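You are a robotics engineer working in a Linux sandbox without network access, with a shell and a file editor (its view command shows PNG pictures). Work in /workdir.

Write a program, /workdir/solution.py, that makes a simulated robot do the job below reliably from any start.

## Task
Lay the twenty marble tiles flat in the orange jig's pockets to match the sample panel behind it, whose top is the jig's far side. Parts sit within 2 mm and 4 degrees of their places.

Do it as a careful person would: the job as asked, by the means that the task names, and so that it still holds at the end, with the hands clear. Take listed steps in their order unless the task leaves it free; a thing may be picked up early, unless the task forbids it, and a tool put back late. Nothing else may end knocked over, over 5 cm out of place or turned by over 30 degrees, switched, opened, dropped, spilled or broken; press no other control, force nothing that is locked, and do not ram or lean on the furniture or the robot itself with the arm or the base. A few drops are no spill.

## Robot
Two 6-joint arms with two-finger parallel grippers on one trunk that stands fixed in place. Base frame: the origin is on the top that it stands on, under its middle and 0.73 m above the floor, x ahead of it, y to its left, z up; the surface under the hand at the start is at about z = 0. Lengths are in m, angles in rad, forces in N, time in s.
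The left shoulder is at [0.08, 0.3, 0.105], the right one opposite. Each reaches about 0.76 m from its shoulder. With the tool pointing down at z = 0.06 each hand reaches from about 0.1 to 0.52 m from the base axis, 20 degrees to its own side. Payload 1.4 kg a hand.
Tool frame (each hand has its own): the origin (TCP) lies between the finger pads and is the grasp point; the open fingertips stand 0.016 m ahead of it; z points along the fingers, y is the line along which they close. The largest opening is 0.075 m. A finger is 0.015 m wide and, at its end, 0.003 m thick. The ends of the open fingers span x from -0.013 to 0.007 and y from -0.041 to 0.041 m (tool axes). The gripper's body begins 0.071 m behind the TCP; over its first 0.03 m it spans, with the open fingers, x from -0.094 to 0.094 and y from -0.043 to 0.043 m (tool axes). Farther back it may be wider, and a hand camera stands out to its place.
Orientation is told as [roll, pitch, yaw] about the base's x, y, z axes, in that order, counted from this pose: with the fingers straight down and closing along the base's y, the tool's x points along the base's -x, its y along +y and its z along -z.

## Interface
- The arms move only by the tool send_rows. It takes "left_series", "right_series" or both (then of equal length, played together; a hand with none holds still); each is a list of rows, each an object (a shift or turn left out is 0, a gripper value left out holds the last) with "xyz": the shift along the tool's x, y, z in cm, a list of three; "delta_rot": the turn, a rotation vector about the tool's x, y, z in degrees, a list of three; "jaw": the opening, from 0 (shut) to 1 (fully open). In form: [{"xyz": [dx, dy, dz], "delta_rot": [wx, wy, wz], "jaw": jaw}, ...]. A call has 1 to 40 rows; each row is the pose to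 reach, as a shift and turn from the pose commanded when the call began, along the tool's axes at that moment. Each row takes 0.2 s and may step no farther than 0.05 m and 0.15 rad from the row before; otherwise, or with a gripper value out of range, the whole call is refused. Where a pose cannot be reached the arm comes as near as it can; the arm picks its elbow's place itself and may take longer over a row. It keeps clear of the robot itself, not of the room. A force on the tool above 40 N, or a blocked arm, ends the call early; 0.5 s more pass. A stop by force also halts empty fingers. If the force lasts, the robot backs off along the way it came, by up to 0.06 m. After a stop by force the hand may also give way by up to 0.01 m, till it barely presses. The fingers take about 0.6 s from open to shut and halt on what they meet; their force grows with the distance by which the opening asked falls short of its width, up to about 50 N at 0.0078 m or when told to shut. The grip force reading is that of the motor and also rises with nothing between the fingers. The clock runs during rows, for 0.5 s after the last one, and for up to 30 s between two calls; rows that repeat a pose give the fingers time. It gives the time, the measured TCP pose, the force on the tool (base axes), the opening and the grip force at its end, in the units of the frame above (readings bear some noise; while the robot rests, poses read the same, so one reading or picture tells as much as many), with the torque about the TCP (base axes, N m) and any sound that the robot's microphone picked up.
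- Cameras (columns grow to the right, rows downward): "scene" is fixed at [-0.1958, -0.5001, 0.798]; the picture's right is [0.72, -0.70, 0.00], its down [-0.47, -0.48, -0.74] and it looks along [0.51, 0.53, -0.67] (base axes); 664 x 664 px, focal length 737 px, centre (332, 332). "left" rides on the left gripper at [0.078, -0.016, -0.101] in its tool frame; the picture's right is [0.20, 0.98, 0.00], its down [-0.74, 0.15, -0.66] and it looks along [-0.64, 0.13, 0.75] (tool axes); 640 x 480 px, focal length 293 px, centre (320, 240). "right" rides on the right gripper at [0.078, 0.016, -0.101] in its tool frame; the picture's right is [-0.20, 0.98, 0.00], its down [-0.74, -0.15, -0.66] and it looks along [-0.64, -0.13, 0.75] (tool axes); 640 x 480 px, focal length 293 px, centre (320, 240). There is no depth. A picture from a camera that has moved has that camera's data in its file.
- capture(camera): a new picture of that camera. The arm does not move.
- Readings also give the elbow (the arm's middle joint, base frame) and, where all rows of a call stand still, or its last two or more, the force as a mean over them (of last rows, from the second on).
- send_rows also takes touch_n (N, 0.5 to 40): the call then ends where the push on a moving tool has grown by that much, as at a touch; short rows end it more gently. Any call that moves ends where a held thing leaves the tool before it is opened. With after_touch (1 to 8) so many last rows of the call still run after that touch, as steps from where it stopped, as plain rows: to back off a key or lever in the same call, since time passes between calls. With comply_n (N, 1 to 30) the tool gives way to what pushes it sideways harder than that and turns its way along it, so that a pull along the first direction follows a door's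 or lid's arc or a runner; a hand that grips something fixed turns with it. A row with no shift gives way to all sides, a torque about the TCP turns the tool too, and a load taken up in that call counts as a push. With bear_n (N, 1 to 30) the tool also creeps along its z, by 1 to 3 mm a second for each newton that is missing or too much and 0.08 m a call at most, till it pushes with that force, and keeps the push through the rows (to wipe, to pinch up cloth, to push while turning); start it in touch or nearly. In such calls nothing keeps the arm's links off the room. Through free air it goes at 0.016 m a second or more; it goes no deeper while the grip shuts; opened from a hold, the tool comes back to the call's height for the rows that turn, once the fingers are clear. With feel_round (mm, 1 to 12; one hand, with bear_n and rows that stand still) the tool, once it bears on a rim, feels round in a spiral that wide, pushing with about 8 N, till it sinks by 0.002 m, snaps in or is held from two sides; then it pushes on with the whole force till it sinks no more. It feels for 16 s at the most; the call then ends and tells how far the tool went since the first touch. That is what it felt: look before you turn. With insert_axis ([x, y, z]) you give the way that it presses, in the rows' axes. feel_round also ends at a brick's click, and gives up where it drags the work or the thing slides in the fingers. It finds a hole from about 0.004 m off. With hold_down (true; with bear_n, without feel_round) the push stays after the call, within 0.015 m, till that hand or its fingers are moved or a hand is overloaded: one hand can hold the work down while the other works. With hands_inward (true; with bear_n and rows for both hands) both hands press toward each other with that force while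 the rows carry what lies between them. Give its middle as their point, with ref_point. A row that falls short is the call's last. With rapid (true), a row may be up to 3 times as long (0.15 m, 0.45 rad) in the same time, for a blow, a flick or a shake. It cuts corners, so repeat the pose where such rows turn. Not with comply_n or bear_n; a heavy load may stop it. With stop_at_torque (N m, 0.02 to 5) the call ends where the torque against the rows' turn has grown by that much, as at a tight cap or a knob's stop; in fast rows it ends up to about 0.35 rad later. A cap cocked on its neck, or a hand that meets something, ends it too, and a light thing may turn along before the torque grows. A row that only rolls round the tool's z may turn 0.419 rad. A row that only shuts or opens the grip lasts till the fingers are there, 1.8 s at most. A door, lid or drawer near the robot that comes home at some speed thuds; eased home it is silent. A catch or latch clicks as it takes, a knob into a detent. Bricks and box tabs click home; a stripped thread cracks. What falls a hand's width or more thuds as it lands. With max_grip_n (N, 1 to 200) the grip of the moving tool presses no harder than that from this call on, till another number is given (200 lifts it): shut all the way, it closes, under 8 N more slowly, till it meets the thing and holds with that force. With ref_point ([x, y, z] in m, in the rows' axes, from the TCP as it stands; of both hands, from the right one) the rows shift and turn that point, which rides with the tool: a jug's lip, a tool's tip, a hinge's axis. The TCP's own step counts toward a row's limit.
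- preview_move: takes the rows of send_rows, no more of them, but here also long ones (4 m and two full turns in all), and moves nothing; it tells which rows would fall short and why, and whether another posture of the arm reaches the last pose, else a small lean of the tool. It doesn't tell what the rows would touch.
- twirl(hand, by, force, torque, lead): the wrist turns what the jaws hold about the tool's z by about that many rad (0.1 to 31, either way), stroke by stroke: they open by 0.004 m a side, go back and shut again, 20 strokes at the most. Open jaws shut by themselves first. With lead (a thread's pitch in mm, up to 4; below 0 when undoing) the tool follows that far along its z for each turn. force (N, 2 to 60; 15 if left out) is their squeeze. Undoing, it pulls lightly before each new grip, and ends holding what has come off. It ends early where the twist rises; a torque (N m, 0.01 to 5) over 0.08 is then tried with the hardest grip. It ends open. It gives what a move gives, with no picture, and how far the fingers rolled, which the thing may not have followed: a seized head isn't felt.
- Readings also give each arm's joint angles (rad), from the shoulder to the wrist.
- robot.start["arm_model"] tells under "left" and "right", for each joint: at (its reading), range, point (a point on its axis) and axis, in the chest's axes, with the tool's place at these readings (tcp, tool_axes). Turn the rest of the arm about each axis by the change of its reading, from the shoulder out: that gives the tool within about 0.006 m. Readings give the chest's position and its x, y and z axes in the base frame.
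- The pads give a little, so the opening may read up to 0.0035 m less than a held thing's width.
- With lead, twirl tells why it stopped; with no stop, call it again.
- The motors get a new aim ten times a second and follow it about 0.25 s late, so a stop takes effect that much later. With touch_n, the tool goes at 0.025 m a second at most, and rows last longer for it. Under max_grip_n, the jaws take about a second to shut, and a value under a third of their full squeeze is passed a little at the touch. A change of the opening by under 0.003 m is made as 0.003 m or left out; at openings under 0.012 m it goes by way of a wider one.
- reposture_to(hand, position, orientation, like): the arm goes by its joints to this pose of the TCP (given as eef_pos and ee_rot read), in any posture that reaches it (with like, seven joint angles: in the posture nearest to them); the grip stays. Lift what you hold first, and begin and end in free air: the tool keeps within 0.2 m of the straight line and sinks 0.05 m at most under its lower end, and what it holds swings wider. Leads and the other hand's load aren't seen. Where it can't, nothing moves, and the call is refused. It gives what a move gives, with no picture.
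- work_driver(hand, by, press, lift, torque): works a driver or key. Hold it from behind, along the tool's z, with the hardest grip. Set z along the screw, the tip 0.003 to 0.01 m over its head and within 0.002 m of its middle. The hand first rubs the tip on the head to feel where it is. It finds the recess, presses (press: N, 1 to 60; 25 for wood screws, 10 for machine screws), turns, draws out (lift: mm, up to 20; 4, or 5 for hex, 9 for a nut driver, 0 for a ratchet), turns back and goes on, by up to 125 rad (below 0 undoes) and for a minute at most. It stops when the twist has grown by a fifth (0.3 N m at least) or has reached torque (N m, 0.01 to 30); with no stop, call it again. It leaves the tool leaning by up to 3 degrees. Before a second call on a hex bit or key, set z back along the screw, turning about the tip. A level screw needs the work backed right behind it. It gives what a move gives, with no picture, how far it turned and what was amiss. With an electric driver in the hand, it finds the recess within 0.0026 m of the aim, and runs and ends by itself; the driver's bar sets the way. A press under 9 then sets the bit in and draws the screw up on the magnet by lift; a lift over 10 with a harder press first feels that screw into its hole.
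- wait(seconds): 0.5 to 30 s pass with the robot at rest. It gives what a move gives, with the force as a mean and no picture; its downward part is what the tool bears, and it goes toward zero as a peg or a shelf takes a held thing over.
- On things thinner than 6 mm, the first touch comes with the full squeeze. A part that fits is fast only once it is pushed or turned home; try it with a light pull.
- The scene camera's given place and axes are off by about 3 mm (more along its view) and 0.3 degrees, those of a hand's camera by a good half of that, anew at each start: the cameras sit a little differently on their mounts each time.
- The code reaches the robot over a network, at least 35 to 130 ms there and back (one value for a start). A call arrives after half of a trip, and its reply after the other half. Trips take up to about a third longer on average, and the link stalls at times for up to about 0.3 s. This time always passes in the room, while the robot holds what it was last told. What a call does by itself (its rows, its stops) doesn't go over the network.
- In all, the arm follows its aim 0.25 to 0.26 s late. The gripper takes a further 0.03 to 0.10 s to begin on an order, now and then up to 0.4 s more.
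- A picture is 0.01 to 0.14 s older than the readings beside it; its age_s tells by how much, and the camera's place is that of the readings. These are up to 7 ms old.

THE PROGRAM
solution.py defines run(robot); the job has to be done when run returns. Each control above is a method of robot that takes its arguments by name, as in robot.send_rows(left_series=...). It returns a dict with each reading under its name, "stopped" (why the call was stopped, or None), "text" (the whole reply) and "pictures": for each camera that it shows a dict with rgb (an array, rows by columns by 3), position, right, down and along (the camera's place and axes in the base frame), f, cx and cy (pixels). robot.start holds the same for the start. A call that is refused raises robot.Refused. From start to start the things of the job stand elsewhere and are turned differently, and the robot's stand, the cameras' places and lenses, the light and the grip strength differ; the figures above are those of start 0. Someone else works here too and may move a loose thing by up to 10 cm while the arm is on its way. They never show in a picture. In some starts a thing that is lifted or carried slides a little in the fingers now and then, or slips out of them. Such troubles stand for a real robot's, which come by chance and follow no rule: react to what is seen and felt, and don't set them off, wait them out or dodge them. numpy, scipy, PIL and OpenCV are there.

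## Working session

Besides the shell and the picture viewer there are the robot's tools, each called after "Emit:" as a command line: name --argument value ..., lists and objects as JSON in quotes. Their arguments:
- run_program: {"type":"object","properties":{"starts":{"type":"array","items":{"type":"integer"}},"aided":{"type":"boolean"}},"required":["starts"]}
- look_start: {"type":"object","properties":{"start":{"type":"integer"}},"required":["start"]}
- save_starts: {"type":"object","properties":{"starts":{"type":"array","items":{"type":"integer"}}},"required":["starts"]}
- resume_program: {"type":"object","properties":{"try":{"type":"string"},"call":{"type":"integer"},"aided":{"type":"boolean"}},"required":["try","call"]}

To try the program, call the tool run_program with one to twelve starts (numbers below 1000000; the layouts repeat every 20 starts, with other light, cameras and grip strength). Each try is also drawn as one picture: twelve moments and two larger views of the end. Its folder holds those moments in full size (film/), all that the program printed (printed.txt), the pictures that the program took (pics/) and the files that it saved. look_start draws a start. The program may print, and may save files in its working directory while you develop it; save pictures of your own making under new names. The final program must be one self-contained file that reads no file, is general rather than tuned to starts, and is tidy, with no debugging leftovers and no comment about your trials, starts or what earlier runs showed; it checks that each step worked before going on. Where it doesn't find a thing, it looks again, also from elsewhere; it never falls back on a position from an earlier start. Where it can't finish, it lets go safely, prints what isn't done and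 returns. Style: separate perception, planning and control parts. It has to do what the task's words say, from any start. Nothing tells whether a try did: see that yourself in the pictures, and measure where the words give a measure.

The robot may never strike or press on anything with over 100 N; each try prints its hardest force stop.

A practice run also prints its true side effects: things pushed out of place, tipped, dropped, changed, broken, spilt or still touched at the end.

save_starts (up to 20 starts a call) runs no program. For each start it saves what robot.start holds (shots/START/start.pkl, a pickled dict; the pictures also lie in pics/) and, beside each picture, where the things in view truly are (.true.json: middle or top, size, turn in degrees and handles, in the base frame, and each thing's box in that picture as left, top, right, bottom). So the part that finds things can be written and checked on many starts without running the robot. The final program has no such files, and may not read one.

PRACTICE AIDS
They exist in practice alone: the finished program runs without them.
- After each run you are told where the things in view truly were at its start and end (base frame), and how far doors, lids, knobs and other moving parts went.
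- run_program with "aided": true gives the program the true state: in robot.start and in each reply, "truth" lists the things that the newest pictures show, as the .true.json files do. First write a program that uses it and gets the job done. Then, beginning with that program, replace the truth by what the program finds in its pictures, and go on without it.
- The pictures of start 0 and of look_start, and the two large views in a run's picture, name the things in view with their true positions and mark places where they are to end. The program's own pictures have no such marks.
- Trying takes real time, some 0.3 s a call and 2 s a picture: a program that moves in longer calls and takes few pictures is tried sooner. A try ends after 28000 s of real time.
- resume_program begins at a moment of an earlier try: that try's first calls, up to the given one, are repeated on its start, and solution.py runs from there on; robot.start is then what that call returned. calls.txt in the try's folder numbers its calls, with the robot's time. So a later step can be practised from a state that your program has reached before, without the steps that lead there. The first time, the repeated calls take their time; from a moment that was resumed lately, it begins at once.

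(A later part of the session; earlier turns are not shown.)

View /workdir/v/a.png

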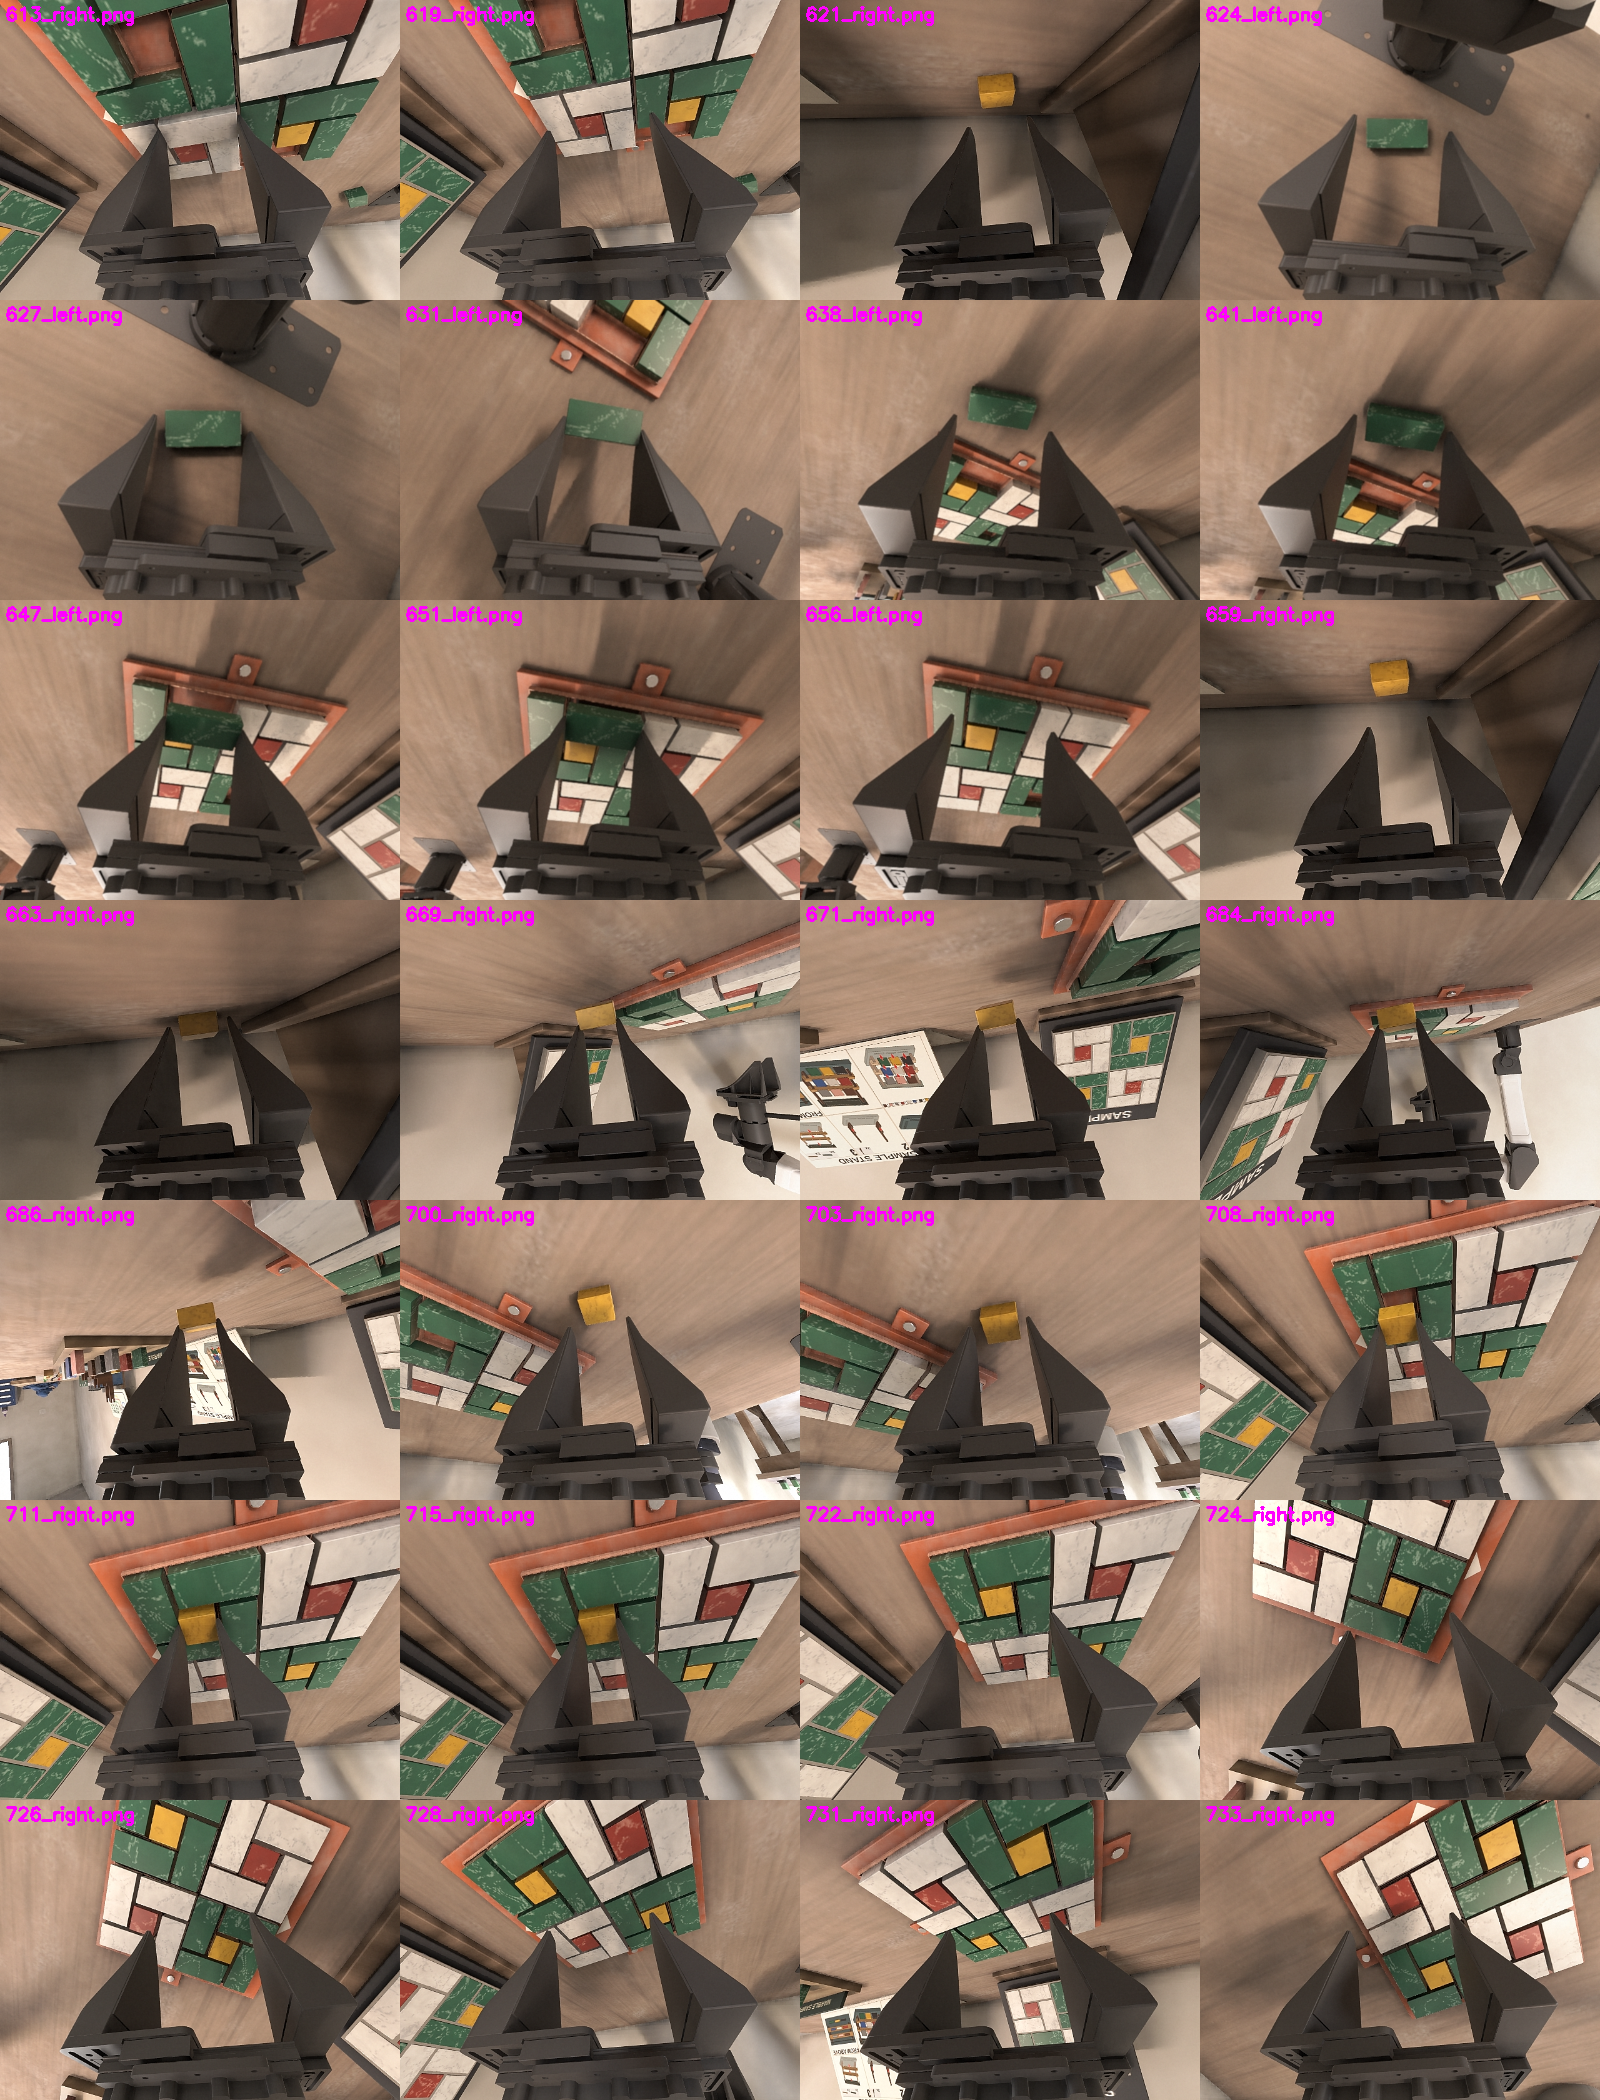

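```bash
cd /workdir && cat parts/e_plan.py
```

```text
# ======================================================================================
# Planning
# ======================================================================================

POCKET_DEPTH = 3.6 * MM
FINGER_ROOM = 7 * MM
RAKE_OPENING, RAKE_DEPTH, DRAG_LENGTH = 12 * MM, 10 * MM, 60 * MM
RELAY_COST, DRAG_COST, HOPELESS = 5.0, 14.0, 45.0
QUARTER_TURNS = np.arange(4) * np.pi / 2
SMALL_TILTS, ALL_TILTS = np.arange(-20, 21, 5) * DEG, np.arange(-45, 46, 5) * DEG

Move = namedtuple("Move", "side tile grasp pocket by_rim")
Drag = namedtuple("Drag", "side tile rake shift")


def tool_poses(tile, yaws, tilts, depths):
    """Tool poses in a tile's frame, by yaw and tilt, with the fingertips so deep under its top."""
    rotation = turn_z(yaws[:, None]) @ turn_y(tilts) @ TOOL_DOWN
    return make_pose(rotation, np.multiply.outer(tile.half[2] - depths, [0, 0, 1]) - rotation @ [0, 0, TIP])


def rim_grasps(tile):
    """A tile that goes into the jig is held by its top rim, so that the fingers stay above its neighbours."""
    return tool_poses(tile, QUARTER_TURNS, SMALL_TILTS, POCKET_DEPTH)


def deep_grasps(tile):
    """Firm grasps for cramped places; the fingers may close a little askew, which turns the tile."""
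    yaws = np.add.outer(QUARTER_TURNS, np.array([-10, 0, 10]) * DEG).ravel()
    return tool_poses(tile, yaws, ALL_TILTS, 11 * MM - TIP_HALF_WIDTH * np.abs(np.sin(ALL_TILTS)))


def level_grasps(tile):
    """Grasps that close level on a tile that lies anyhow, by heading and then by place, depth and tilt."""
    axes = [axis for axis, length in zip(tile.pose[:3, :3].T, tile.size) if length > TILE_HEIGHT and abs(axis[2]) < 0.72]
    headings = make_pose(turn_z(np.add.outer([np.arctan2(y, x) for x, y, _ in axes], QUARTER_TURNS[1::2]).ravel()), [*tile.xy, 0])
    tips = list(itertools.product(np.arange(-15, 16, 5) * MM, [0], tile.corners()[:, 2].max() - np.arange(3, 22, 1.5) * MM))
    tools = make_pose(turn_y(SMALL_TILTS[::2]) @ TOOL_DOWN, np.array(tips)[:, None]) @ make_pose(position=(0, 0, -TIP))
    return inverse(tile.pose) @ headings[:, None] @ tools.reshape(-1, 4, 4)


def hold_cost(tile, grasps):
    """The cost of pads that cover little of the tile, meet it off its middle, or can't put it down flat."""
    pad = np.array(list(itertools.product((-4 * MM, 0, 4 * MM), (-1, 1), TIP - np.arange(0.5, 8) * MM)))
    inside = np.array([tile.distance(apply(tile.pose @ turned, pad * [1, grip_width(tile, turned[0]) / 2 - 5 * MM, 1])) < 0
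                       for turned in grasps])
    cover = np.minimum(inside[..., pad[:, 1] < 0].mean(-1), inside[..., pad[:, 1] > 0].mean(-1))
    slant = np.arccos(np.clip(np.abs(grasps[..., tile.half.argmin(), 2]), 0, 1))
    offset = np.linalg.norm(apply(tile.pose @ grasps, [0, 0, TIP])[..., :2] - tile.xy, axis=-1)
    return 3 * penalty(cover, 0.25, 0.9) + (slant / (30 * DEG)) ** 2 + (offset / (10 * MM)) ** 2


def nips(tile):
    """Poses in which the closing fingertips pass just over a laid tile's top."""
    return tool_poses(tile, QUARTER_TURNS, ALL_TILTS, -1.3 * MM - TIP_HALF_WIDTH * np.abs(np.sin(ALL_TILTS)))


def rakes(tile, heading, back):
    """Poses for shifting a tile along this heading, with the fingertips level with its top and so far behind its middle."""
    angles = itertools.product(range(0, 360, 15), (10, 25, 35, 45, 52, 60), range(0, 360, 45))
    poses = make_pose(Rotation.from_euler("ZYZ", list(angles), degrees=True).as_matrix() @ TOOL_DOWN)
    points = finger_points(RAKE_OPENING)
    ahead, aside, up = np.moveaxis(apply(poses, points), -1, 0)
    low = up < up.min(1, keepdims=True) + 4 * MM
    poses[:, :3, 3] = np.c_[-back - ahead.max(1, where=low, initial=-1), -aside.mean(1, where=low), tile.half[2] - up.min(1)]
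    return make_pose(turn_z(heading)) @ poses[points[up.argmin(1), 2] > TIP - MM]


def grip_width(tile, grasp):
    return tile.size[np.abs(grasp[:3, 1]).argmax()]


def penalty(value, least, ample):
    """Nothing for an ample value, rising to two at the least one, and endless below that."""
    return np.where(value < least, np.inf, 2 * np.clip((ample - value) / (ample - least), 0, 1) ** 2)


def cheapest(choices):
    """Of pairs of a cost and a choice, the cheapest choice that isn't hopeless, or None."""
    return min((pair for pair in choices if pair[0] < HOPELESS), key=lambda pair: pair[0], default=(0, None))[1]


def lowest(poses, points):
    return apply(poses, points)[..., 2].min(-1)


def folded_pose(side, swing, radius=0.22, height=0.13):
    """A pose with the arm drawn in and swung to this angle."""
    return make_pose(turn_z(swing), ARM_BASES[side] * [1, 1, 0]) @ make_pose(TOOL_DOWN, (radius, 0, height))


class Planner:
    """Chooses moves, grasps, viewpoints and routes. Costs are endless for what can't be done."""

    def __init__(self, bench, hands):
        self.bench, self.hands = bench, hands
        self.shunned, self.caution = [], 1.0
        self.parking = {side: self.parking_pose(side) for side in SIDES}

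    def narrow_margins(self):
        """Makes do with less room to spare from now on; False if it does so already."""
        before, self.caution = self.caution, 0.25
        return self.caution < before

    # ---- Costs of poses

    def body_gap(self, side, poses, other):
        """How far the arm stays from the fixtures, the tiles' tops, the mast, itself and the other arm at its pose."""
        arm = arm_spheres(side, poses)
        moving, hand = arm[..., MOVING_SPHERES, :], arm[..., HAND_SPHERES, :]
        gaps = [(box.distance(moving[..., :3]) - moving[..., 3]).min(-1) for box in self.bench.fixtures]
        gaps += [sphere_gap(moving, MAST), sphere_gap(hand, arm[..., UPPER_ARM_SPHERES, :]) + 5 * MM,
                 sphere_gap(moving, arm_spheres(other_side(side), other)) - 15 * MM,
                 (hand[..., 2] - hand[..., 3] - self.bench.headroom(hand[..., :2])).min(-1) + 5 * MM]
        return np.min(gaps, axis=0)

    def margins(self, side, poses):
        """How far the joints stay from their stops, truly and as read, and the hand from the arms' bases."""
        true = joint_angles(side, poses)
        read = true - self.hands[side].calibration.joint_offsets()
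        return np.minimum(joint_margin(true), joint_margin(read)), base_gap(side, joint_axes(side, read)[2])

    def reach_cost(self, side, poses):
        joints, bases = self.margins(side, poses)
        return penalty(joints, 0.04 * self.caution, 0.2) + penalty(bases, 3 * MM * self.caution, 18 * MM)

    def pose_cost(self, side, poses):
        cost = self.reach_cost(side, poses)
        within = np.isfinite(cost)
        if within.any():
            gaps = self.body_gap(side, poses[within], self.parking[other_side(side)])
            cost[within] += penalty(gaps, 5 * MM * self.caution, 30 * MM)
        for pose in (pose for whose, pose in self.shunned if whose == side):
            cost += 6 * np.exp(-np.sum(((poses - pose)[..., :3, :] / [0.4, 0.4, 0.4, 0.04]) ** 2, axis=(-1, -2)))
        return cost

    def work_cost(self, side, poses, rough=False):
        """The cost of coming straight down to these poses; a rough one heeds the joints alone."""
        cost = self.reach_cost if rough else self.pose_cost
        tilts = np.arccos(np.clip(-poses[..., 2, 2], -1, 1))
        return np.maximum(cost(side, poses), cost(side, raised(poses, 0.03))) + (tilts / (17 * DEG)) ** 2

    def finger_cost(self, tile, grasps):
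        """The cost of the open fingers' nearness to other things, for grasps that are grouped by heading."""
        solids = [other for other in self.bench.tiles(tile) if np.linalg.norm(other.xy - tile.xy) < 0.12]
        solids += self.bench.fixtures + jig_boxes(self.bench.jig)
        points = np.array([apply(tile.pose @ turned, finger_points(grip_width(tile, turned[0]) + 2 * FINGER_ROOM))
                           for turned in grasps])
        return penalty(np.min([box.distance(points).min(-1) for box in solids], axis=0), 0.5 * MM, 5 * MM)

    def grasp_cost(self, tile, grasps):
        """The cost of taking the tile with these grasps, for each side."""
        skew = np.arccos(np.clip(np.abs(grasps[..., :3, 1]).max(-1), 0, 1))
        costs = np.array([self.work_cost(side, tile.pose @ grasps) for side in SIDES])
        return costs + self.finger_cost(tile, grasps) + (skew / (10 * DEG)) ** 2

    def pocket_cost(self, pocket):
        """The cost of laying this pocket's tile, for each side and rim grasp."""
        tile = self.bench.proper_tile(pocket)
        return np.array([self.work_cost(side, tile.alike(tile.pose)[:, None, None] @ rim_grasps(tile)).min(0) for side in SIDES])

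    # ---- Moves

    def next_move(self, active):
        """The best move or drag that brings a tile from the bench toward an empty pocket, or None."""
        moves, free = [], [pocket for pocket in self.bench.empty_pockets() if not self.bench.is_covered(pocket)]
        for colour in TILE_SIZES:
            tiles = [tile for tile in self.bench.loose if tile.colour == colour and not tile.is_stray]
            pockets = [pocket for pocket in free if self.bench.pattern[pocket] == colour]
            if tiles and pockets:
                laying = {pocket: self.pocket_cost(pocket) for pocket in pockets}
                table = [self.moves_of(tile, laying) for tile in tiles]
                chosen = linear_sum_assignment(np.minimum([[cost for cost, _ in row] for row in table], 1e3))
                moves += [table[row][column] for row, column in zip(*chosen)]
        if all(cost > DRAG_COST for cost, _ in moves):
            moves += [self.drag_of(move.tile) for _, move in moves]
        return cheapest((cost + 1.5 * (move.side != active), move) for cost, move in moves if move)

    def moves_of(self, tile, laying):
        """For each pocket, the cost of the best move of this tile toward it, and that move."""
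        rim, deep = rim_grasps(tile), deep_grasps(tile)
        by_rim, by_deep = self.grasp_cost(tile, rim), self.grasp_cost(tile, deep)
        moves = []
        for pocket, costs in laying.items():
            relay = RELAY_COST + np.minimum(costs.min((1, 2), keepdims=True), 1) + costs.min()
            ways = (by_rim + costs, rim), (by_deep + relay, deep), (by_rim + relay + 2, rim)
            cost, grasps = min(ways, key=lambda way: way[0].min())
            side, quarter, tilt = np.unravel_index(cost.argmin(), cost.shape)
            length = np.linalg.norm(tile.xy - self.bench.proper_tile(pocket).xy)
            moves.append((cost.min() + 3 * length ** 2, Move(SIDES[side], tile, grasps[quarter, tilt], pocket, grasps is rim)))
        return moves

    def next_rescue(self):
        """The best move that takes up a stray tile, the upper ones first, or None."""
        moves = []
        for tile in self.bench.strays():
            grasps = level_grasps(tile)
            cost = self.grasp_cost(tile, grasps) + hold_cost(tile, grasps)
            side, heading, best = np.unravel_index(cost.argmin(), cost.shape)
            pockets = [pocket for pocket in self.bench.empty_pockets() + POCKETS if self.bench.pattern[pocket] == tile.colour]
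            moves.append((cost.min() - tile.pose[2, 3] / MM, Move(SIDES[side], tile, grasps[heading, best], pockets[0], False)))
        return cheapest(moves)

    def best_nip(self, tile, lengthwise):
        """The best nip along or across a laid tile: its cost, the side and the pose."""
        local = nips(tile)[int(lengthwise)::2].reshape(-1, 4, 4)
        costs = np.array([self.work_cost(side, tile.pose @ local) for side in SIDES])
        side, best = np.unravel_index(costs.argmin(), costs.shape)
        return costs.min(), SIDES[side], local[best]

    def rake_cost(self, poses, solids):
        """The cost of these poses for each side, given that the fingers sink from there among these solids."""
        costs = np.array([self.work_cost(side, poses) for side in SIDES])
        within = np.isfinite(costs).any(0)
        points = apply(raised(poses[within], -RAKE_DEPTH), finger_points(RAKE_OPENING + FINGER_ROOM))
        costs[:, within] += penalty(np.min([box.distance(points).min(-1) for box in solids], axis=0), 1 * MM, 8 * MM)
        return costs

    def drag_of(self, tile):
        """The cost of the best drag of a tile that is hard to take, to where it is easier, and that drag.

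        Fingertips that reach down behind the tile are surer of it than ones that only press on its top.
        """
        if self.grasp_cost(tile, deep_grasps(tile)).min() < DRAG_COST - RELAY_COST:
            return np.inf, None
        solids = self.bench.tiles(tile) + self.bench.fixtures + jig_boxes(self.bench.jig)[1:]
        best = np.inf, None
        for heading in np.arange(0, 360, 45) * DEG:
            way = turn_z(heading)[:, 0]
            path = tile.pose @ make_pose(position=np.outer(np.linspace(0.15, 1, 8), DRAG_LENGTH * way))
            there, swept = tile.moved_to(path[-1], None), apply(path, probes(tile.size)[2])
            if not self.bench.is_open(there.xy) or any(box.distance(swept).min() < 2 * MM for box in solids):
                continue
            before, after = np.linalg.norm([tile.xy, there.xy] - self.bench.jig[:2, 3], axis=1)
            gain = min(self.grasp_cost(there, deep_grasps(there)).min(), 15) + 60 * (after - before) + 6 * abs(way[0] * way[1])
            for back, doubt in ((np.abs(way) @ tile.half + 4 * MM, 4), (0, 14)):
                local = rakes(tile, heading, back)
                costs = np.maximum(*(self.rake_cost(place @ local, solids) for place in (tile.pose, there.pose)))
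                side, chosen = np.unravel_index(costs.argmin(), costs.shape)
                cost = DRAG_COST + (costs.min() + gain + doubt) / 2
                best = min(best, (cost, Drag(SIDES[side], tile, local[chosen], DRAG_LENGTH * way)), key=lambda entry: entry[0])
        return best

    def laying_cost(self, hand, places):
        """The cost of laying the held tile at these poses in the jig, as it now lies between the fingers."""
        poses = places @ inverse(hand.load.pose)
        return np.where(lowest(poses, finger_points(hand.opening)) < LAID_TOP - 8 * MM, np.inf, self.work_cost(hand.side, poses))

    def pocket_place(self, hand, pocket):
        """The pose in the pocket at which the held tile can best be laid, or None."""
        places = hand.load.alike(pocket_pose(self.bench.jig, pocket))
        cost = self.laying_cost(hand, places)
        return places[cost.argmin()] if cost.min() < 6 + RELAY_COST else None

    def ground_place(self, hand, pocket):
        """The pose on free ground from which the held tile can best go on to the pocket, or None.

        A tile that is held on its edge is tipped so far that it falls flat.
        """
        spots, room = self.bench.free_spots()
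        tips = turn(np.outer([0, -44, 44, -136, 136], hand.load.pose[1, :3]) * DEG)
        tilts = np.arccos(np.clip(-tips[:, 2] @ hand.load.pose[2, :3], -1, 1))
        turns = (turn_z(np.arange(0, 360, 20)[:, None] * DEG) @ tips[tilts <= min(tilts[0], 52 * DEG)]).reshape(-1, 3, 3)
        heights = np.abs(turns[:, 2]) @ hand.load.half
        places = make_pose(turns, spots[:, None] + np.outer(heights, [0, 0, 1])).reshape(-1, 4, 4)
        cost = penalty(room, 35 * MM, 55 * MM) + 8 * np.sum((spots - pocket_pose(self.bench.jig, pocket)[:3, 3]) ** 2, axis=1)
        cost = np.add.outer(cost, 12 * (turns[:, 2, 2] < 0.99)).ravel()
        laying, rim = np.minimum(self.pocket_cost(pocket), 3 * RELAY_COST), rim_grasps(hand.load)

        def ranked(chosen, rough):
            total = cost[chosen] + self.work_cost(hand.side, places[chosen] @ inverse(hand.load.pose), rough)
            chosen, total = chosen[np.isfinite(total)], total[np.isfinite(total)]
            level = make_pose(turn_z(yaw_of(places[chosen])), places[chosen, :3, 3])
            picks = np.array([self.work_cost(side, level[:, None, None] @ rim, rough) for side in SIDES])
            return chosen[np.argsort(total + (picks + laying[:, None]).min((0, 2, 3)).clip(0, 30))]

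        order = ranked(np.arange(len(places)), rough=True)
        batches = (ranked(order[first:first + 300], rough=False) for first in range(0, len(order), 300))
        return next((places[batch[0]] for batch in batches if len(batch)), None)

    # ---- Where to stand and look

    def parking_pose(self, side):
        poses = folded_pose(side, OUTWARD[side] * np.arange(70, -21, -10) * DEG)
        gaps = self.body_gap(side, poses, folded_pose(other_side(side), 0.0))
        return poses[np.argmax(np.minimum(gaps, 40 * MM))]

    def viewpoint(self, sides, target, distance, direction=(0, 0, -1), tried=()):
        """A side and a tool pose whose camera sees the target, along direction and unlike the tried views; or None."""
        yaws, tilts = np.arange(0, 360, 15) * DEG, np.arange(-60, 21, 10) * DEG
        rotations = (turn_z(yaws[:, None]) @ turn_y(tilts) @ TOOL_DOWN).reshape(-1, 3, 3)
        best = np.inf, None
        for side, stretch in itertools.product(sides, (1, 1.25, 1.5)):
            hand = self.hands[side]
            ray = hand.mount[:3, :3] @ turn_x(17 * DEG)[:, 2]
            poses = make_pose(rotations, target - rotations @ (hand.mount[:3, 3] + stretch * distance * ray))
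            cost = self.pose_cost(side, poses) + 4 * (1 - rotations @ ray @ direction) + 2 * (stretch - 1)
            cost += penalty(lowest(poses, finger_points(MAX_OPENING)) - self.carry_height(), 0, 20 * MM)
            cost += np.linalg.norm(poses[:, :3, 3] - hand.pose[:3, 3], axis=1)
            for eye in tried:
                cost += 3 * np.exp(-np.sum((apply(poses, hand.mount[:3, 3]) - eye) ** 2, axis=1) / (0.5 * distance) ** 2)
            if cost.min() < best[0]:
                best = cost.min(), (side, poses[cost.argmin()])
        return best[1]

    # ---- Routes

    def carry_height(self):
        return max([LAID_TOP] + [tile.corners()[:, 2].max() for tile in self.bench.loose]) + 14 * MM

    def hover(self, hand, pose):
        """The pose raised, if need be, till the load and the fingers at any opening clear all tiles."""
        outline = np.concatenate([hand.outline(), finger_points(MAX_OPENING)])
        return raised(pose, max(self.carry_height() - lowest(pose, outline), 0))

    def route(self, hand, goal):
        """Poses that lead to the goal by way of the joints, clear of everything; None if there is no such way."""
        side, outline = hand.side, hand.outline()
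        start, end = joint_angles(side, hand.pose), joint_angles(side, goal)
        ways = [[start, end]]
        for radius, height in ((0.3, 0.07), (0.22, 0.1), (0.3, 0.18)):
            def drawn_in(swing, twist):
                return np.r_[joint_angles(side, folded_pose(side, swing, radius, height))[:5], twist]
            ways += [[start, drawn_in(*(start + end)[[0, 5]] / 2), end], [start, drawn_in(*start[[0, 5]]), end],
                     [start, drawn_in(*end[[0, 5]]), end], [start, drawn_in(*start[[0, 5]]), drawn_in(*end[[0, 5]]), end]]
        best = 0.0, None
        for way in ways:
            poses = joint_axes(side, np.concatenate([np.linspace(a, b, 30) for a, b in zip(way, way[1:])]))[2]
            heights = lowest(poses, outline)
            level = np.linspace(heights[0], heights[-1], len(poses))
            poses = raised(poses, (level if len(way) == 2 else np.maximum(level, heights)) - heights)
            joints, bases = self.margins(side, poses)
            joint_gaps = np.interp(joints, (-0.3, 0, 0.05), (-15 * MM, 2 * MM, 28 * MM))
            gaps = np.min([self.body_gap(side, poses, self.hands[other_side(side)].pose), bases + 10 * MM, joint_gaps]
                          + [box.distance(apply(poses, outline)).min(-1) for box in self.bench.fixtures], axis=0)
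            wanted = np.clip(min(gaps[0], gaps[-1]) - 2 * MM, -0.02, 0.025)
            if gaps.min() >= wanted:
                return poses
            if gaps.min() > best[0]:
                best = gaps.min(), poses
        return best[1]
```

```bash
cd /workdir && cat parts/f_control.py; cat parts/z_dev.py
```

```text
# ======================================================================================
# Control
# ======================================================================================

GRIP_FORCE = 20
MOST_ROWS = 40
LAG_LIMIT = np.array([15 * MM, 15 * MM, 20 * MM, 3 * DEG, 3 * DEG, 3 * DEG])
# How a tile lies between the fingers, in the tool's axes: as it was gripped, and after it has slid.
GRIP_SPREAD = spread(1 * MM, 0.5 * MM, 1 * MM, 0.5 * DEG, 1.5 * DEG, 0.6 * DEG)
SLIDE_SPREAD = spread(3 * MM, 0.5 * MM, 2.5 * MM, 0.5 * DEG, 5 * DEG, 0.6 * DEG)


class Setback(Exception):
    """A step that didn't work out; the job goes on from wherever that left it."""


class Shortfall(Setback):
    """The arm has come as near to a pose as it can."""


class Slip(Setback):
    """A tile has left the fingers about here."""

    def __init__(self, tile):
        super().__init__(f"a {tile.colour} tile slipped out of the fingers")
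        self.tile = tile


def read_pose(reply, side):
    return make_pose(Rotation.from_euler("xyz", reply[side + "_ee_rot"]).as_matrix() @ TOOL_DOWN, reply[side + "_eef_pos"])


def paced(poses, stride, swivel=0.11):
    """Rows along a path, evenly paced but for a gentle start and end."""
    poses = np.array(poses)
    steps = difference(poses[1:], poses[:-1])
    lengths = np.maximum(np.linalg.norm(steps[:, :3], axis=1) / stride, np.linalg.norm(steps[:, 3:], axis=1) / swivel)
    marks = np.r_[0, np.cumsum(lengths + 1e-6)]
    strides = np.ones(int(np.ceil(marks[-1])))
    if len(strides) > 2:
        strides = np.r_[0.4, strides, 0.3]
    places = np.interp(np.cumsum(strides) / strides.sum() * marks[-1], marks, np.arange(len(poses)))
    index = np.minimum(places.astype(int), len(steps) - 1)
    return nudge(poses[index], steps[index] * (places - index)[:, None])


class Hand:
    """One arm with its gripper and camera. Poses given to it are true ones, not read ones."""

    def __init__(self, robot, side):
        self.robot, self.side = robot, side
        self.command, self.lag = read_pose(robot.start, side), np.zeros(6)
        self.calibration = Calibration(side, self.command)
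        self.note(robot.start)
        picture = robot.start["pictures"][side]
        self.stated_mount = inverse(self.read) @ stated_pose(picture)
        self.mount, self.mount_quality = self.stated_mount, 0.0
        self.load, self.load_shows = None, False
        self.check_mount(picture)

    def check_mount(self, picture):
        """Takes the camera's place on the hand from this picture if the fingers show better in it than before."""
        mount, quality = fit_mount(picture, self.mount, self.opening)
        if quality > self.mount_quality:
            self.mount, self.mount_quality = mount, quality

    def note(self, reply):
        self.read, self.opening = read_pose(reply, self.side), reply[self.side + "_gripper_width"]
        self.squeezes = reply[self.side + "_gripper_force"] > 4
        self.calibration.follow(self.read)

    @property
    def pose(self):
        return self.calibration.true_pose(self.read)

    def outline(self):
        """Points of the fingers and of their load, in the tool's frame."""
        return np.concatenate([finger_points(self.opening)] + ([self.load.corners()] if self.load else []))

    def play(self, commands, opening=None, **options):
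        """Sends commanded poses as rows, in one call, and checks how it ended."""
        steps = difference(inverse(self.command) @ np.array(commands), np.eye(4))
        rows = [{"xyz": (step[:3] * 100).tolist(), "delta_rot": (step[3:] / DEG).tolist()} for step in steps]
        if opening is not None:
            rows = [dict(row, jaw=float(np.clip(opening / MAX_OPENING, 0, 1))) for row in rows]
        try:
            reply = self.robot.send_rows(**{self.side + "_series": rows}, **options)
        except self.robot.Refused as refusal:
            raise Setback(f"a move was refused: {refusal}") from refusal
        trailing = difference(self.command, self.read)
        self.note(reply)
        fell_short = any(key.startswith(self.side + " hand out of reach") for key in reply)
        if reply["stopped"]:
            self.command, self.lag = self.read, np.zeros(6)
        else:
            self.command = nudge(self.read, trailing) if fell_short else commands[-1]
        if self.load and not self.grips(grip_width(self.load, inverse(self.load.pose))):
            fallen, self.load = self.load_in_world(), None
            raise Slip(fallen)
        if reply["stopped"]:
            raise Setback(reply["stopped"])
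        if fell_short:
            raise Shortfall(f"the {self.side} hand fell short")

    def move(self, poses, opening=None, touching=False):
        """Goes through these poses; in free air it learns by how much the soft arm trails its command."""
        commands = [nudge(self.calibration.read_pose(pose), self.lag) for pose in poses]
        for first in range(0, len(commands), MOST_ROWS):
            self.play(commands[first:first + MOST_ROWS], opening)
        if not touching:
            self.lag = np.clip(self.lag + 0.7 * (difference(self.command, self.read) - self.lag), -LAG_LIMIT, LAG_LIMIT)

    def catch_up(self):
        """In free air the arm is never far from its command, so any more than that is an error in the record of it."""
        trailing = difference(self.command, self.read)
        excess = trailing - np.clip(trailing, -LAG_LIMIT / 2, LAG_LIMIT / 2)
        if excess.any():
            self.command, self.lag = nudge(self.read, trailing - excess), trailing - excess

    def shift(self, goal, stride=12 * MM, **options):
        self.move(paced([self.pose, goal], stride), **options)

    def miss(self, goal):
        """How far the fingertips are from where the goal has them: sideways, counting the turn, and in height."""
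        step = carried_step(self.pose[:3, 3], apply(self.pose, [0, 0, TIP + 5 * MM])) @ difference(goal, self.pose)
        return np.linalg.norm(step[:2]) + 0.02 * abs(step[5]), abs(step[2])

    def settle(self, goal, sideways, upright):
        """Corrects the pose till it is so near the goal, but doesn't go on pressing against what is in the way."""
        free_lag = self.lag
        for tries in range(10):
            if np.all(np.array(self.miss(goal)) < np.array([sideways, upright]) * (1 + 0.08 * tries)):
                return
            if tries > 1 and max(self.miss(goal)) > 11 * MM:
                break
            self.shift(goal, 7 * MM)
        if max(self.miss(goal)) > 4 * MM:
            self.lag = free_lag
            raise Setback(f"the {self.side} hand is held off its place")

    def set_opening(self, opening):
        self.play([self.command], opening, max_grip_n=GRIP_FORCE)

    def grips(self, width):
        return self.squeezes and self.opening > width - 4.5 * MM

    def release(self, room):
        self.load = None
        self.set_opening(self.opening + room)

    def take(self, tile):
        """Notes that the shut fingers hold this tile, which they have squared up and centred."""
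        pose = inverse(self.pose) @ tile.face_up().pose
        across = np.argmax(np.abs(pose[1, :3]))
        rotation = turn(np.cross(pose[:3, across] * np.sign(pose[1, across]), [0, 1, 0])) @ pose[:3, :3]
        self.load = Tile(tile.colour, make_pose(rotation, pose[:3, 3] * [1, 0, 1]), GRIP_SPREAD)

    def in_base_axes(self, covariance):
        axes = np.kron(np.eye(2), self.pose[:3, :3])
        return axes @ covariance @ axes.T

    def load_in_world(self):
        return self.load.moved_to(self.pose @ self.load.prior[0], self.in_base_axes(GRIP_SPREAD))

    def learn(self, view, held):
        """Takes over where a fitted picture has the camera and the held tile."""
        self.calibration.learn(self.mount, view)
        self.load_shows = held is not None and held.match > 0 and held.match + held.support > 0.8
        if self.load_shows:
            self.load.pose = self.mount @ inverse(view.pose) @ held.pose
            self.load.prior = self.mount @ inverse(view.prior[0]) @ held.prior[0], GRIP_SPREAD

    def capture(self):
        picture = self.robot.capture(camera=self.side)["pictures"][self.side]
        self.read = stated_pose(picture) @ inverse(self.stated_mount)
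        self.calibration.follow(self.read)
        return picture

    def view_of(self, picture):
        """The picture with the pose that the calibration expects of the camera."""
        view = View(picture, *self.calibration.expect(self.mount)[:2])
        view.cover_hand(self.mount, self.opening)
        return view


# ---- development only
import pickle, time as _time, traceback
class Recorder:
    def __init__(self, robot):
        self._r = robot; self.start = robot.start; self.Refused = robot.Refused; self.log = []; self.n = 0; self.truth = None; self.t = 0
    def __getattr__(self, name):
        f = getattr(self._r, name)
        def call(**kw):
            self.n += 1
            try: r = f(**kw)
            except self.Refused as e:
                self.log.append((name, kw, ('refused', str(e)))); raise
            k = dict(r); k.pop('text', None) if name != 'preview_move' and not r.get('stopped') else 0
            if 'truth' in r: self.truth = r['truth']
            if 'time' in r: self.t = r['time']
            if r.get('pictures'): k['pictures'] = {c: {a: b for a, b in p.items() if a != 'rgb'} for c, p in r['pictures'].items()}
            self.log.append((name, kw, k)); return r
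        return call
np.set_printoptions(precision=2, suppress=True, linewidth=200)
_D = dict(states={}, rec=None, lays=0, picks=0)
def _say(*a): print(f"[{_D['rec'].n} {_D['rec'].t:.0f}s]", *a, flush=True)
def _u(step): return np.round(np.r_[step[:3] / MM, step[3:] / DEG], 1).tolist()
def _pk(t): return (t.colour, t.pose.copy(), t.prior, t.support, t.seen, t.size)
def _wrap(cls, name, before=None, after=None):
    f = getattr(cls, name)
    def g(self, *a, **k):
        c = before(self, *a, **k) if before else None
        r = f(self, *a, **k)
        if after: after(self, c, r, *a, **k)
        return r
    setattr(cls, name, g)
def _study_before(b, view, held=None, *a, **k):
    H = _D['job'].hands[_D['job'].active]
    _D['states'][_D['rec'].n] = dict(prior=view.prior, jig=b.jig, loose=[_pk(t) for t in b.loose], laid={p: _pk(t) for p, t in b.laid.items()},
        held=_pk(H.load_in_world()) if held else None, hands={s: dict(mount=h.mount, opening=h.opening, pose=h.pose) for s, h in _D['job'].hands.items()}, pattern=b.pattern)
def _study_after(b, c, r, view, held=None, *a, **k):
    s = _D['states'][_D['rec'].n]; s['pose'] = view.pose
    _say('   look inn', _u(difference(view.pose, view.prior[0])), 'jig %d/%.2f' % pooled_support([view] + list(b.laid.values())),
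         'meas', None if r is None else len(r), 'loose', len(b.loose),
         (f'held {held.support:.2f}/{held.match:.2f} ' + str(_u(difference(view.prior[0] @ inverse(view.pose) @ held.pose, s['held'][1])))
          + (' SLID' if not np.allclose(held.prior[0], s['held'][1]) else '')) if held else '')
_wrap(Bench, 'study', _study_before, _study_after)
def _doubts(b): return ' '.join('%d:%+.1f%s' % (POCKETS.index(p), t.seating, 'M' if t.is_missing else '') for p, t in b.laid.items() if t.seating < PLAIN_SEATING or t.is_missing)
_wrap(Bench, 'weigh_laid', None, lambda b, c, r, *a: _doubts(b) and _say('     doubt', _doubts(b)))
def _tile(t): return '%s %s %s yaw %d tilt %d' % (t.colour, np.round(np.array(t.size) / MM).astype(int).tolist(), t.pose[:3, 3].round(3).tolist(), round(yaw_of(t.pose) / DEG), round(np.arccos(min(t.pose[2, 2], 1)) / DEG))
_wrap(Job, 'pick', lambda j, m: _say('PICK', m.side, _tile(m.tile), 'w', round(grip_width(m.tile, m.grasp) / MM),
      'tilt', round(np.arccos(min(1, -m.grasp[2, 2])) / DEG), 'rim', m.by_rim, 'pocket', POCKETS.index(m.pocket)))
_wrap(Job, 'lay', lambda j, h, *a: _say('LAY', POCKETS.index(j.move.pocket)), lambda j, c, r, h, *a: _say('  laid', len(j.bench.laid), 'seating %.1f' % j.bench.laid[j.move.pocket].seating, _u(difference(j.bench.laid[j.move.pocket].likeliest, j.bench.laid[j.move.pocket].pose))))
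_wrap(Job, 'put_down', None, lambda j, c, r, h: _say('PUT', _tile((j.fallen or j.bench.loose)[-1])))
_wrap(Job, 'drag', lambda j, d: _say('DRAG', d.side, _tile(d.tile), d.shift, 'tilt', round(np.arccos(min(1, -d.rake[2, 2])) / DEG), 'tip', (apply(d.rake, [0, 0, TIP])[:2] / MM).round()))
_wrap(Job, 'rescue', lambda j, m: _say('RESCUE', m.side, _tile(m.tile), 'w', round(grip_width(m.tile, m.grasp) / MM), 'tip', (apply(m.tile.pose @ m.grasp, [0, 0, TIP]) / MM).round().tolist(), 'tilt', round(np.arccos(min(1, -(m.tile.pose @ m.grasp)[2, 2])) / DEG)))
_wrap(Job, 'nip_home', lambda j, t: _say('NIP', t.nips, _tile(t), '%.1f' % t.seating, _u(difference(t.likeliest, t.pose))), lambda j, c, r, t: _say('  nipped %.1f' % t.seating, t.nips, _u(difference(t.likeliest, t.pose))))
_wrap(Job, 'hunt', lambda j, t, r: _say('HUNT', _tile(t), r), lambda j, c, r, *a: _say('  hunted', r))
_wrap(Job, 'inspect', lambda j: _say('INSPECT'), lambda j, c, r: _say('  inspected', ' '.join('%.0f' % j.bench.laid[p].seating for p in POCKETS)))
_wrap(Job, 'ease_in', lambda j, h, p: _say('  ease from', _u(difference(h.pose @ h.load.pose, p))), lambda j, c, r, h, p: _say('  eased', r, _u(difference(h.pose @ h.load.pose, p))))
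_wrap(Job, 'looks_round', lambda j: _say('SEARCH', [_tile(t) for t in j.bench.loose]))
_wrap(Job, 'survey', None, lambda j, c, r: _say('SURVEYED', j.bench.jig[:2, 3].round(4), round(yaw_of(j.bench.jig) / DEG, 2), ''.join(c[0] for c in j.bench.pattern.values()), len(j.bench.loose)))
_wrap(Job, 'anchor_world', lambda j: _say('ANCHOR', j.bench.jig[:2, 3].round(4), [(h.calibration.base_shift / MM).round(1) for h in j.hands.values()]))
_wrap(Job, '__init__', lambda j, r: _D.update(job=j))
_wrap(Hand, 'check_mount', None, lambda h, c, r, p: h.mount_quality < 9 and _say('   mount', h.side, round(h.mount_quality, 2), _u(difference(h.mount, h.stated_mount))))
_wrap(Calibration, 'learn', lambda c, m, v: _say('   align inn', _u(difference(v.pose, v.prior[0])), v.seen, round(v.support, 2)) if _D['rec'].n not in _D['states'] else 0)
_wrap(Setback, '__init__', lambda s, *a: _say('SETBACK', *a))
_find_stray = find_stray
def find_stray(views, *a):
    t0 = _time.process_time(); t = _find_stray(views, *a); _say('   stray', len(views), t and (_tile(t), round(t.match, 2)), 'cpu %.1f' % (_time.process_time() - t0)); return t
class _Cap(Exception): pass
def _cap(j):
    if _D['rec'].t > _D.get('cap', 1700): _say('CAP'); j.setbacks = 999
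_wrap(Job, 'step', None, lambda j, c, r: _cap(j))
_run = run
def run(robot):
    rec = _D['rec'] = Recorder(robot); t0 = _time.process_time()
    try: _run(rec)
    except Exception: traceback.print_exc(); print(traceback.format_exc())
    finally:
        _say('END cpu', round(_time.process_time() - t0))
        pickle.dump(dict(start=rec.start, log=rec.log, states=_D['states']), open('log.pkl', 'wb'))
```

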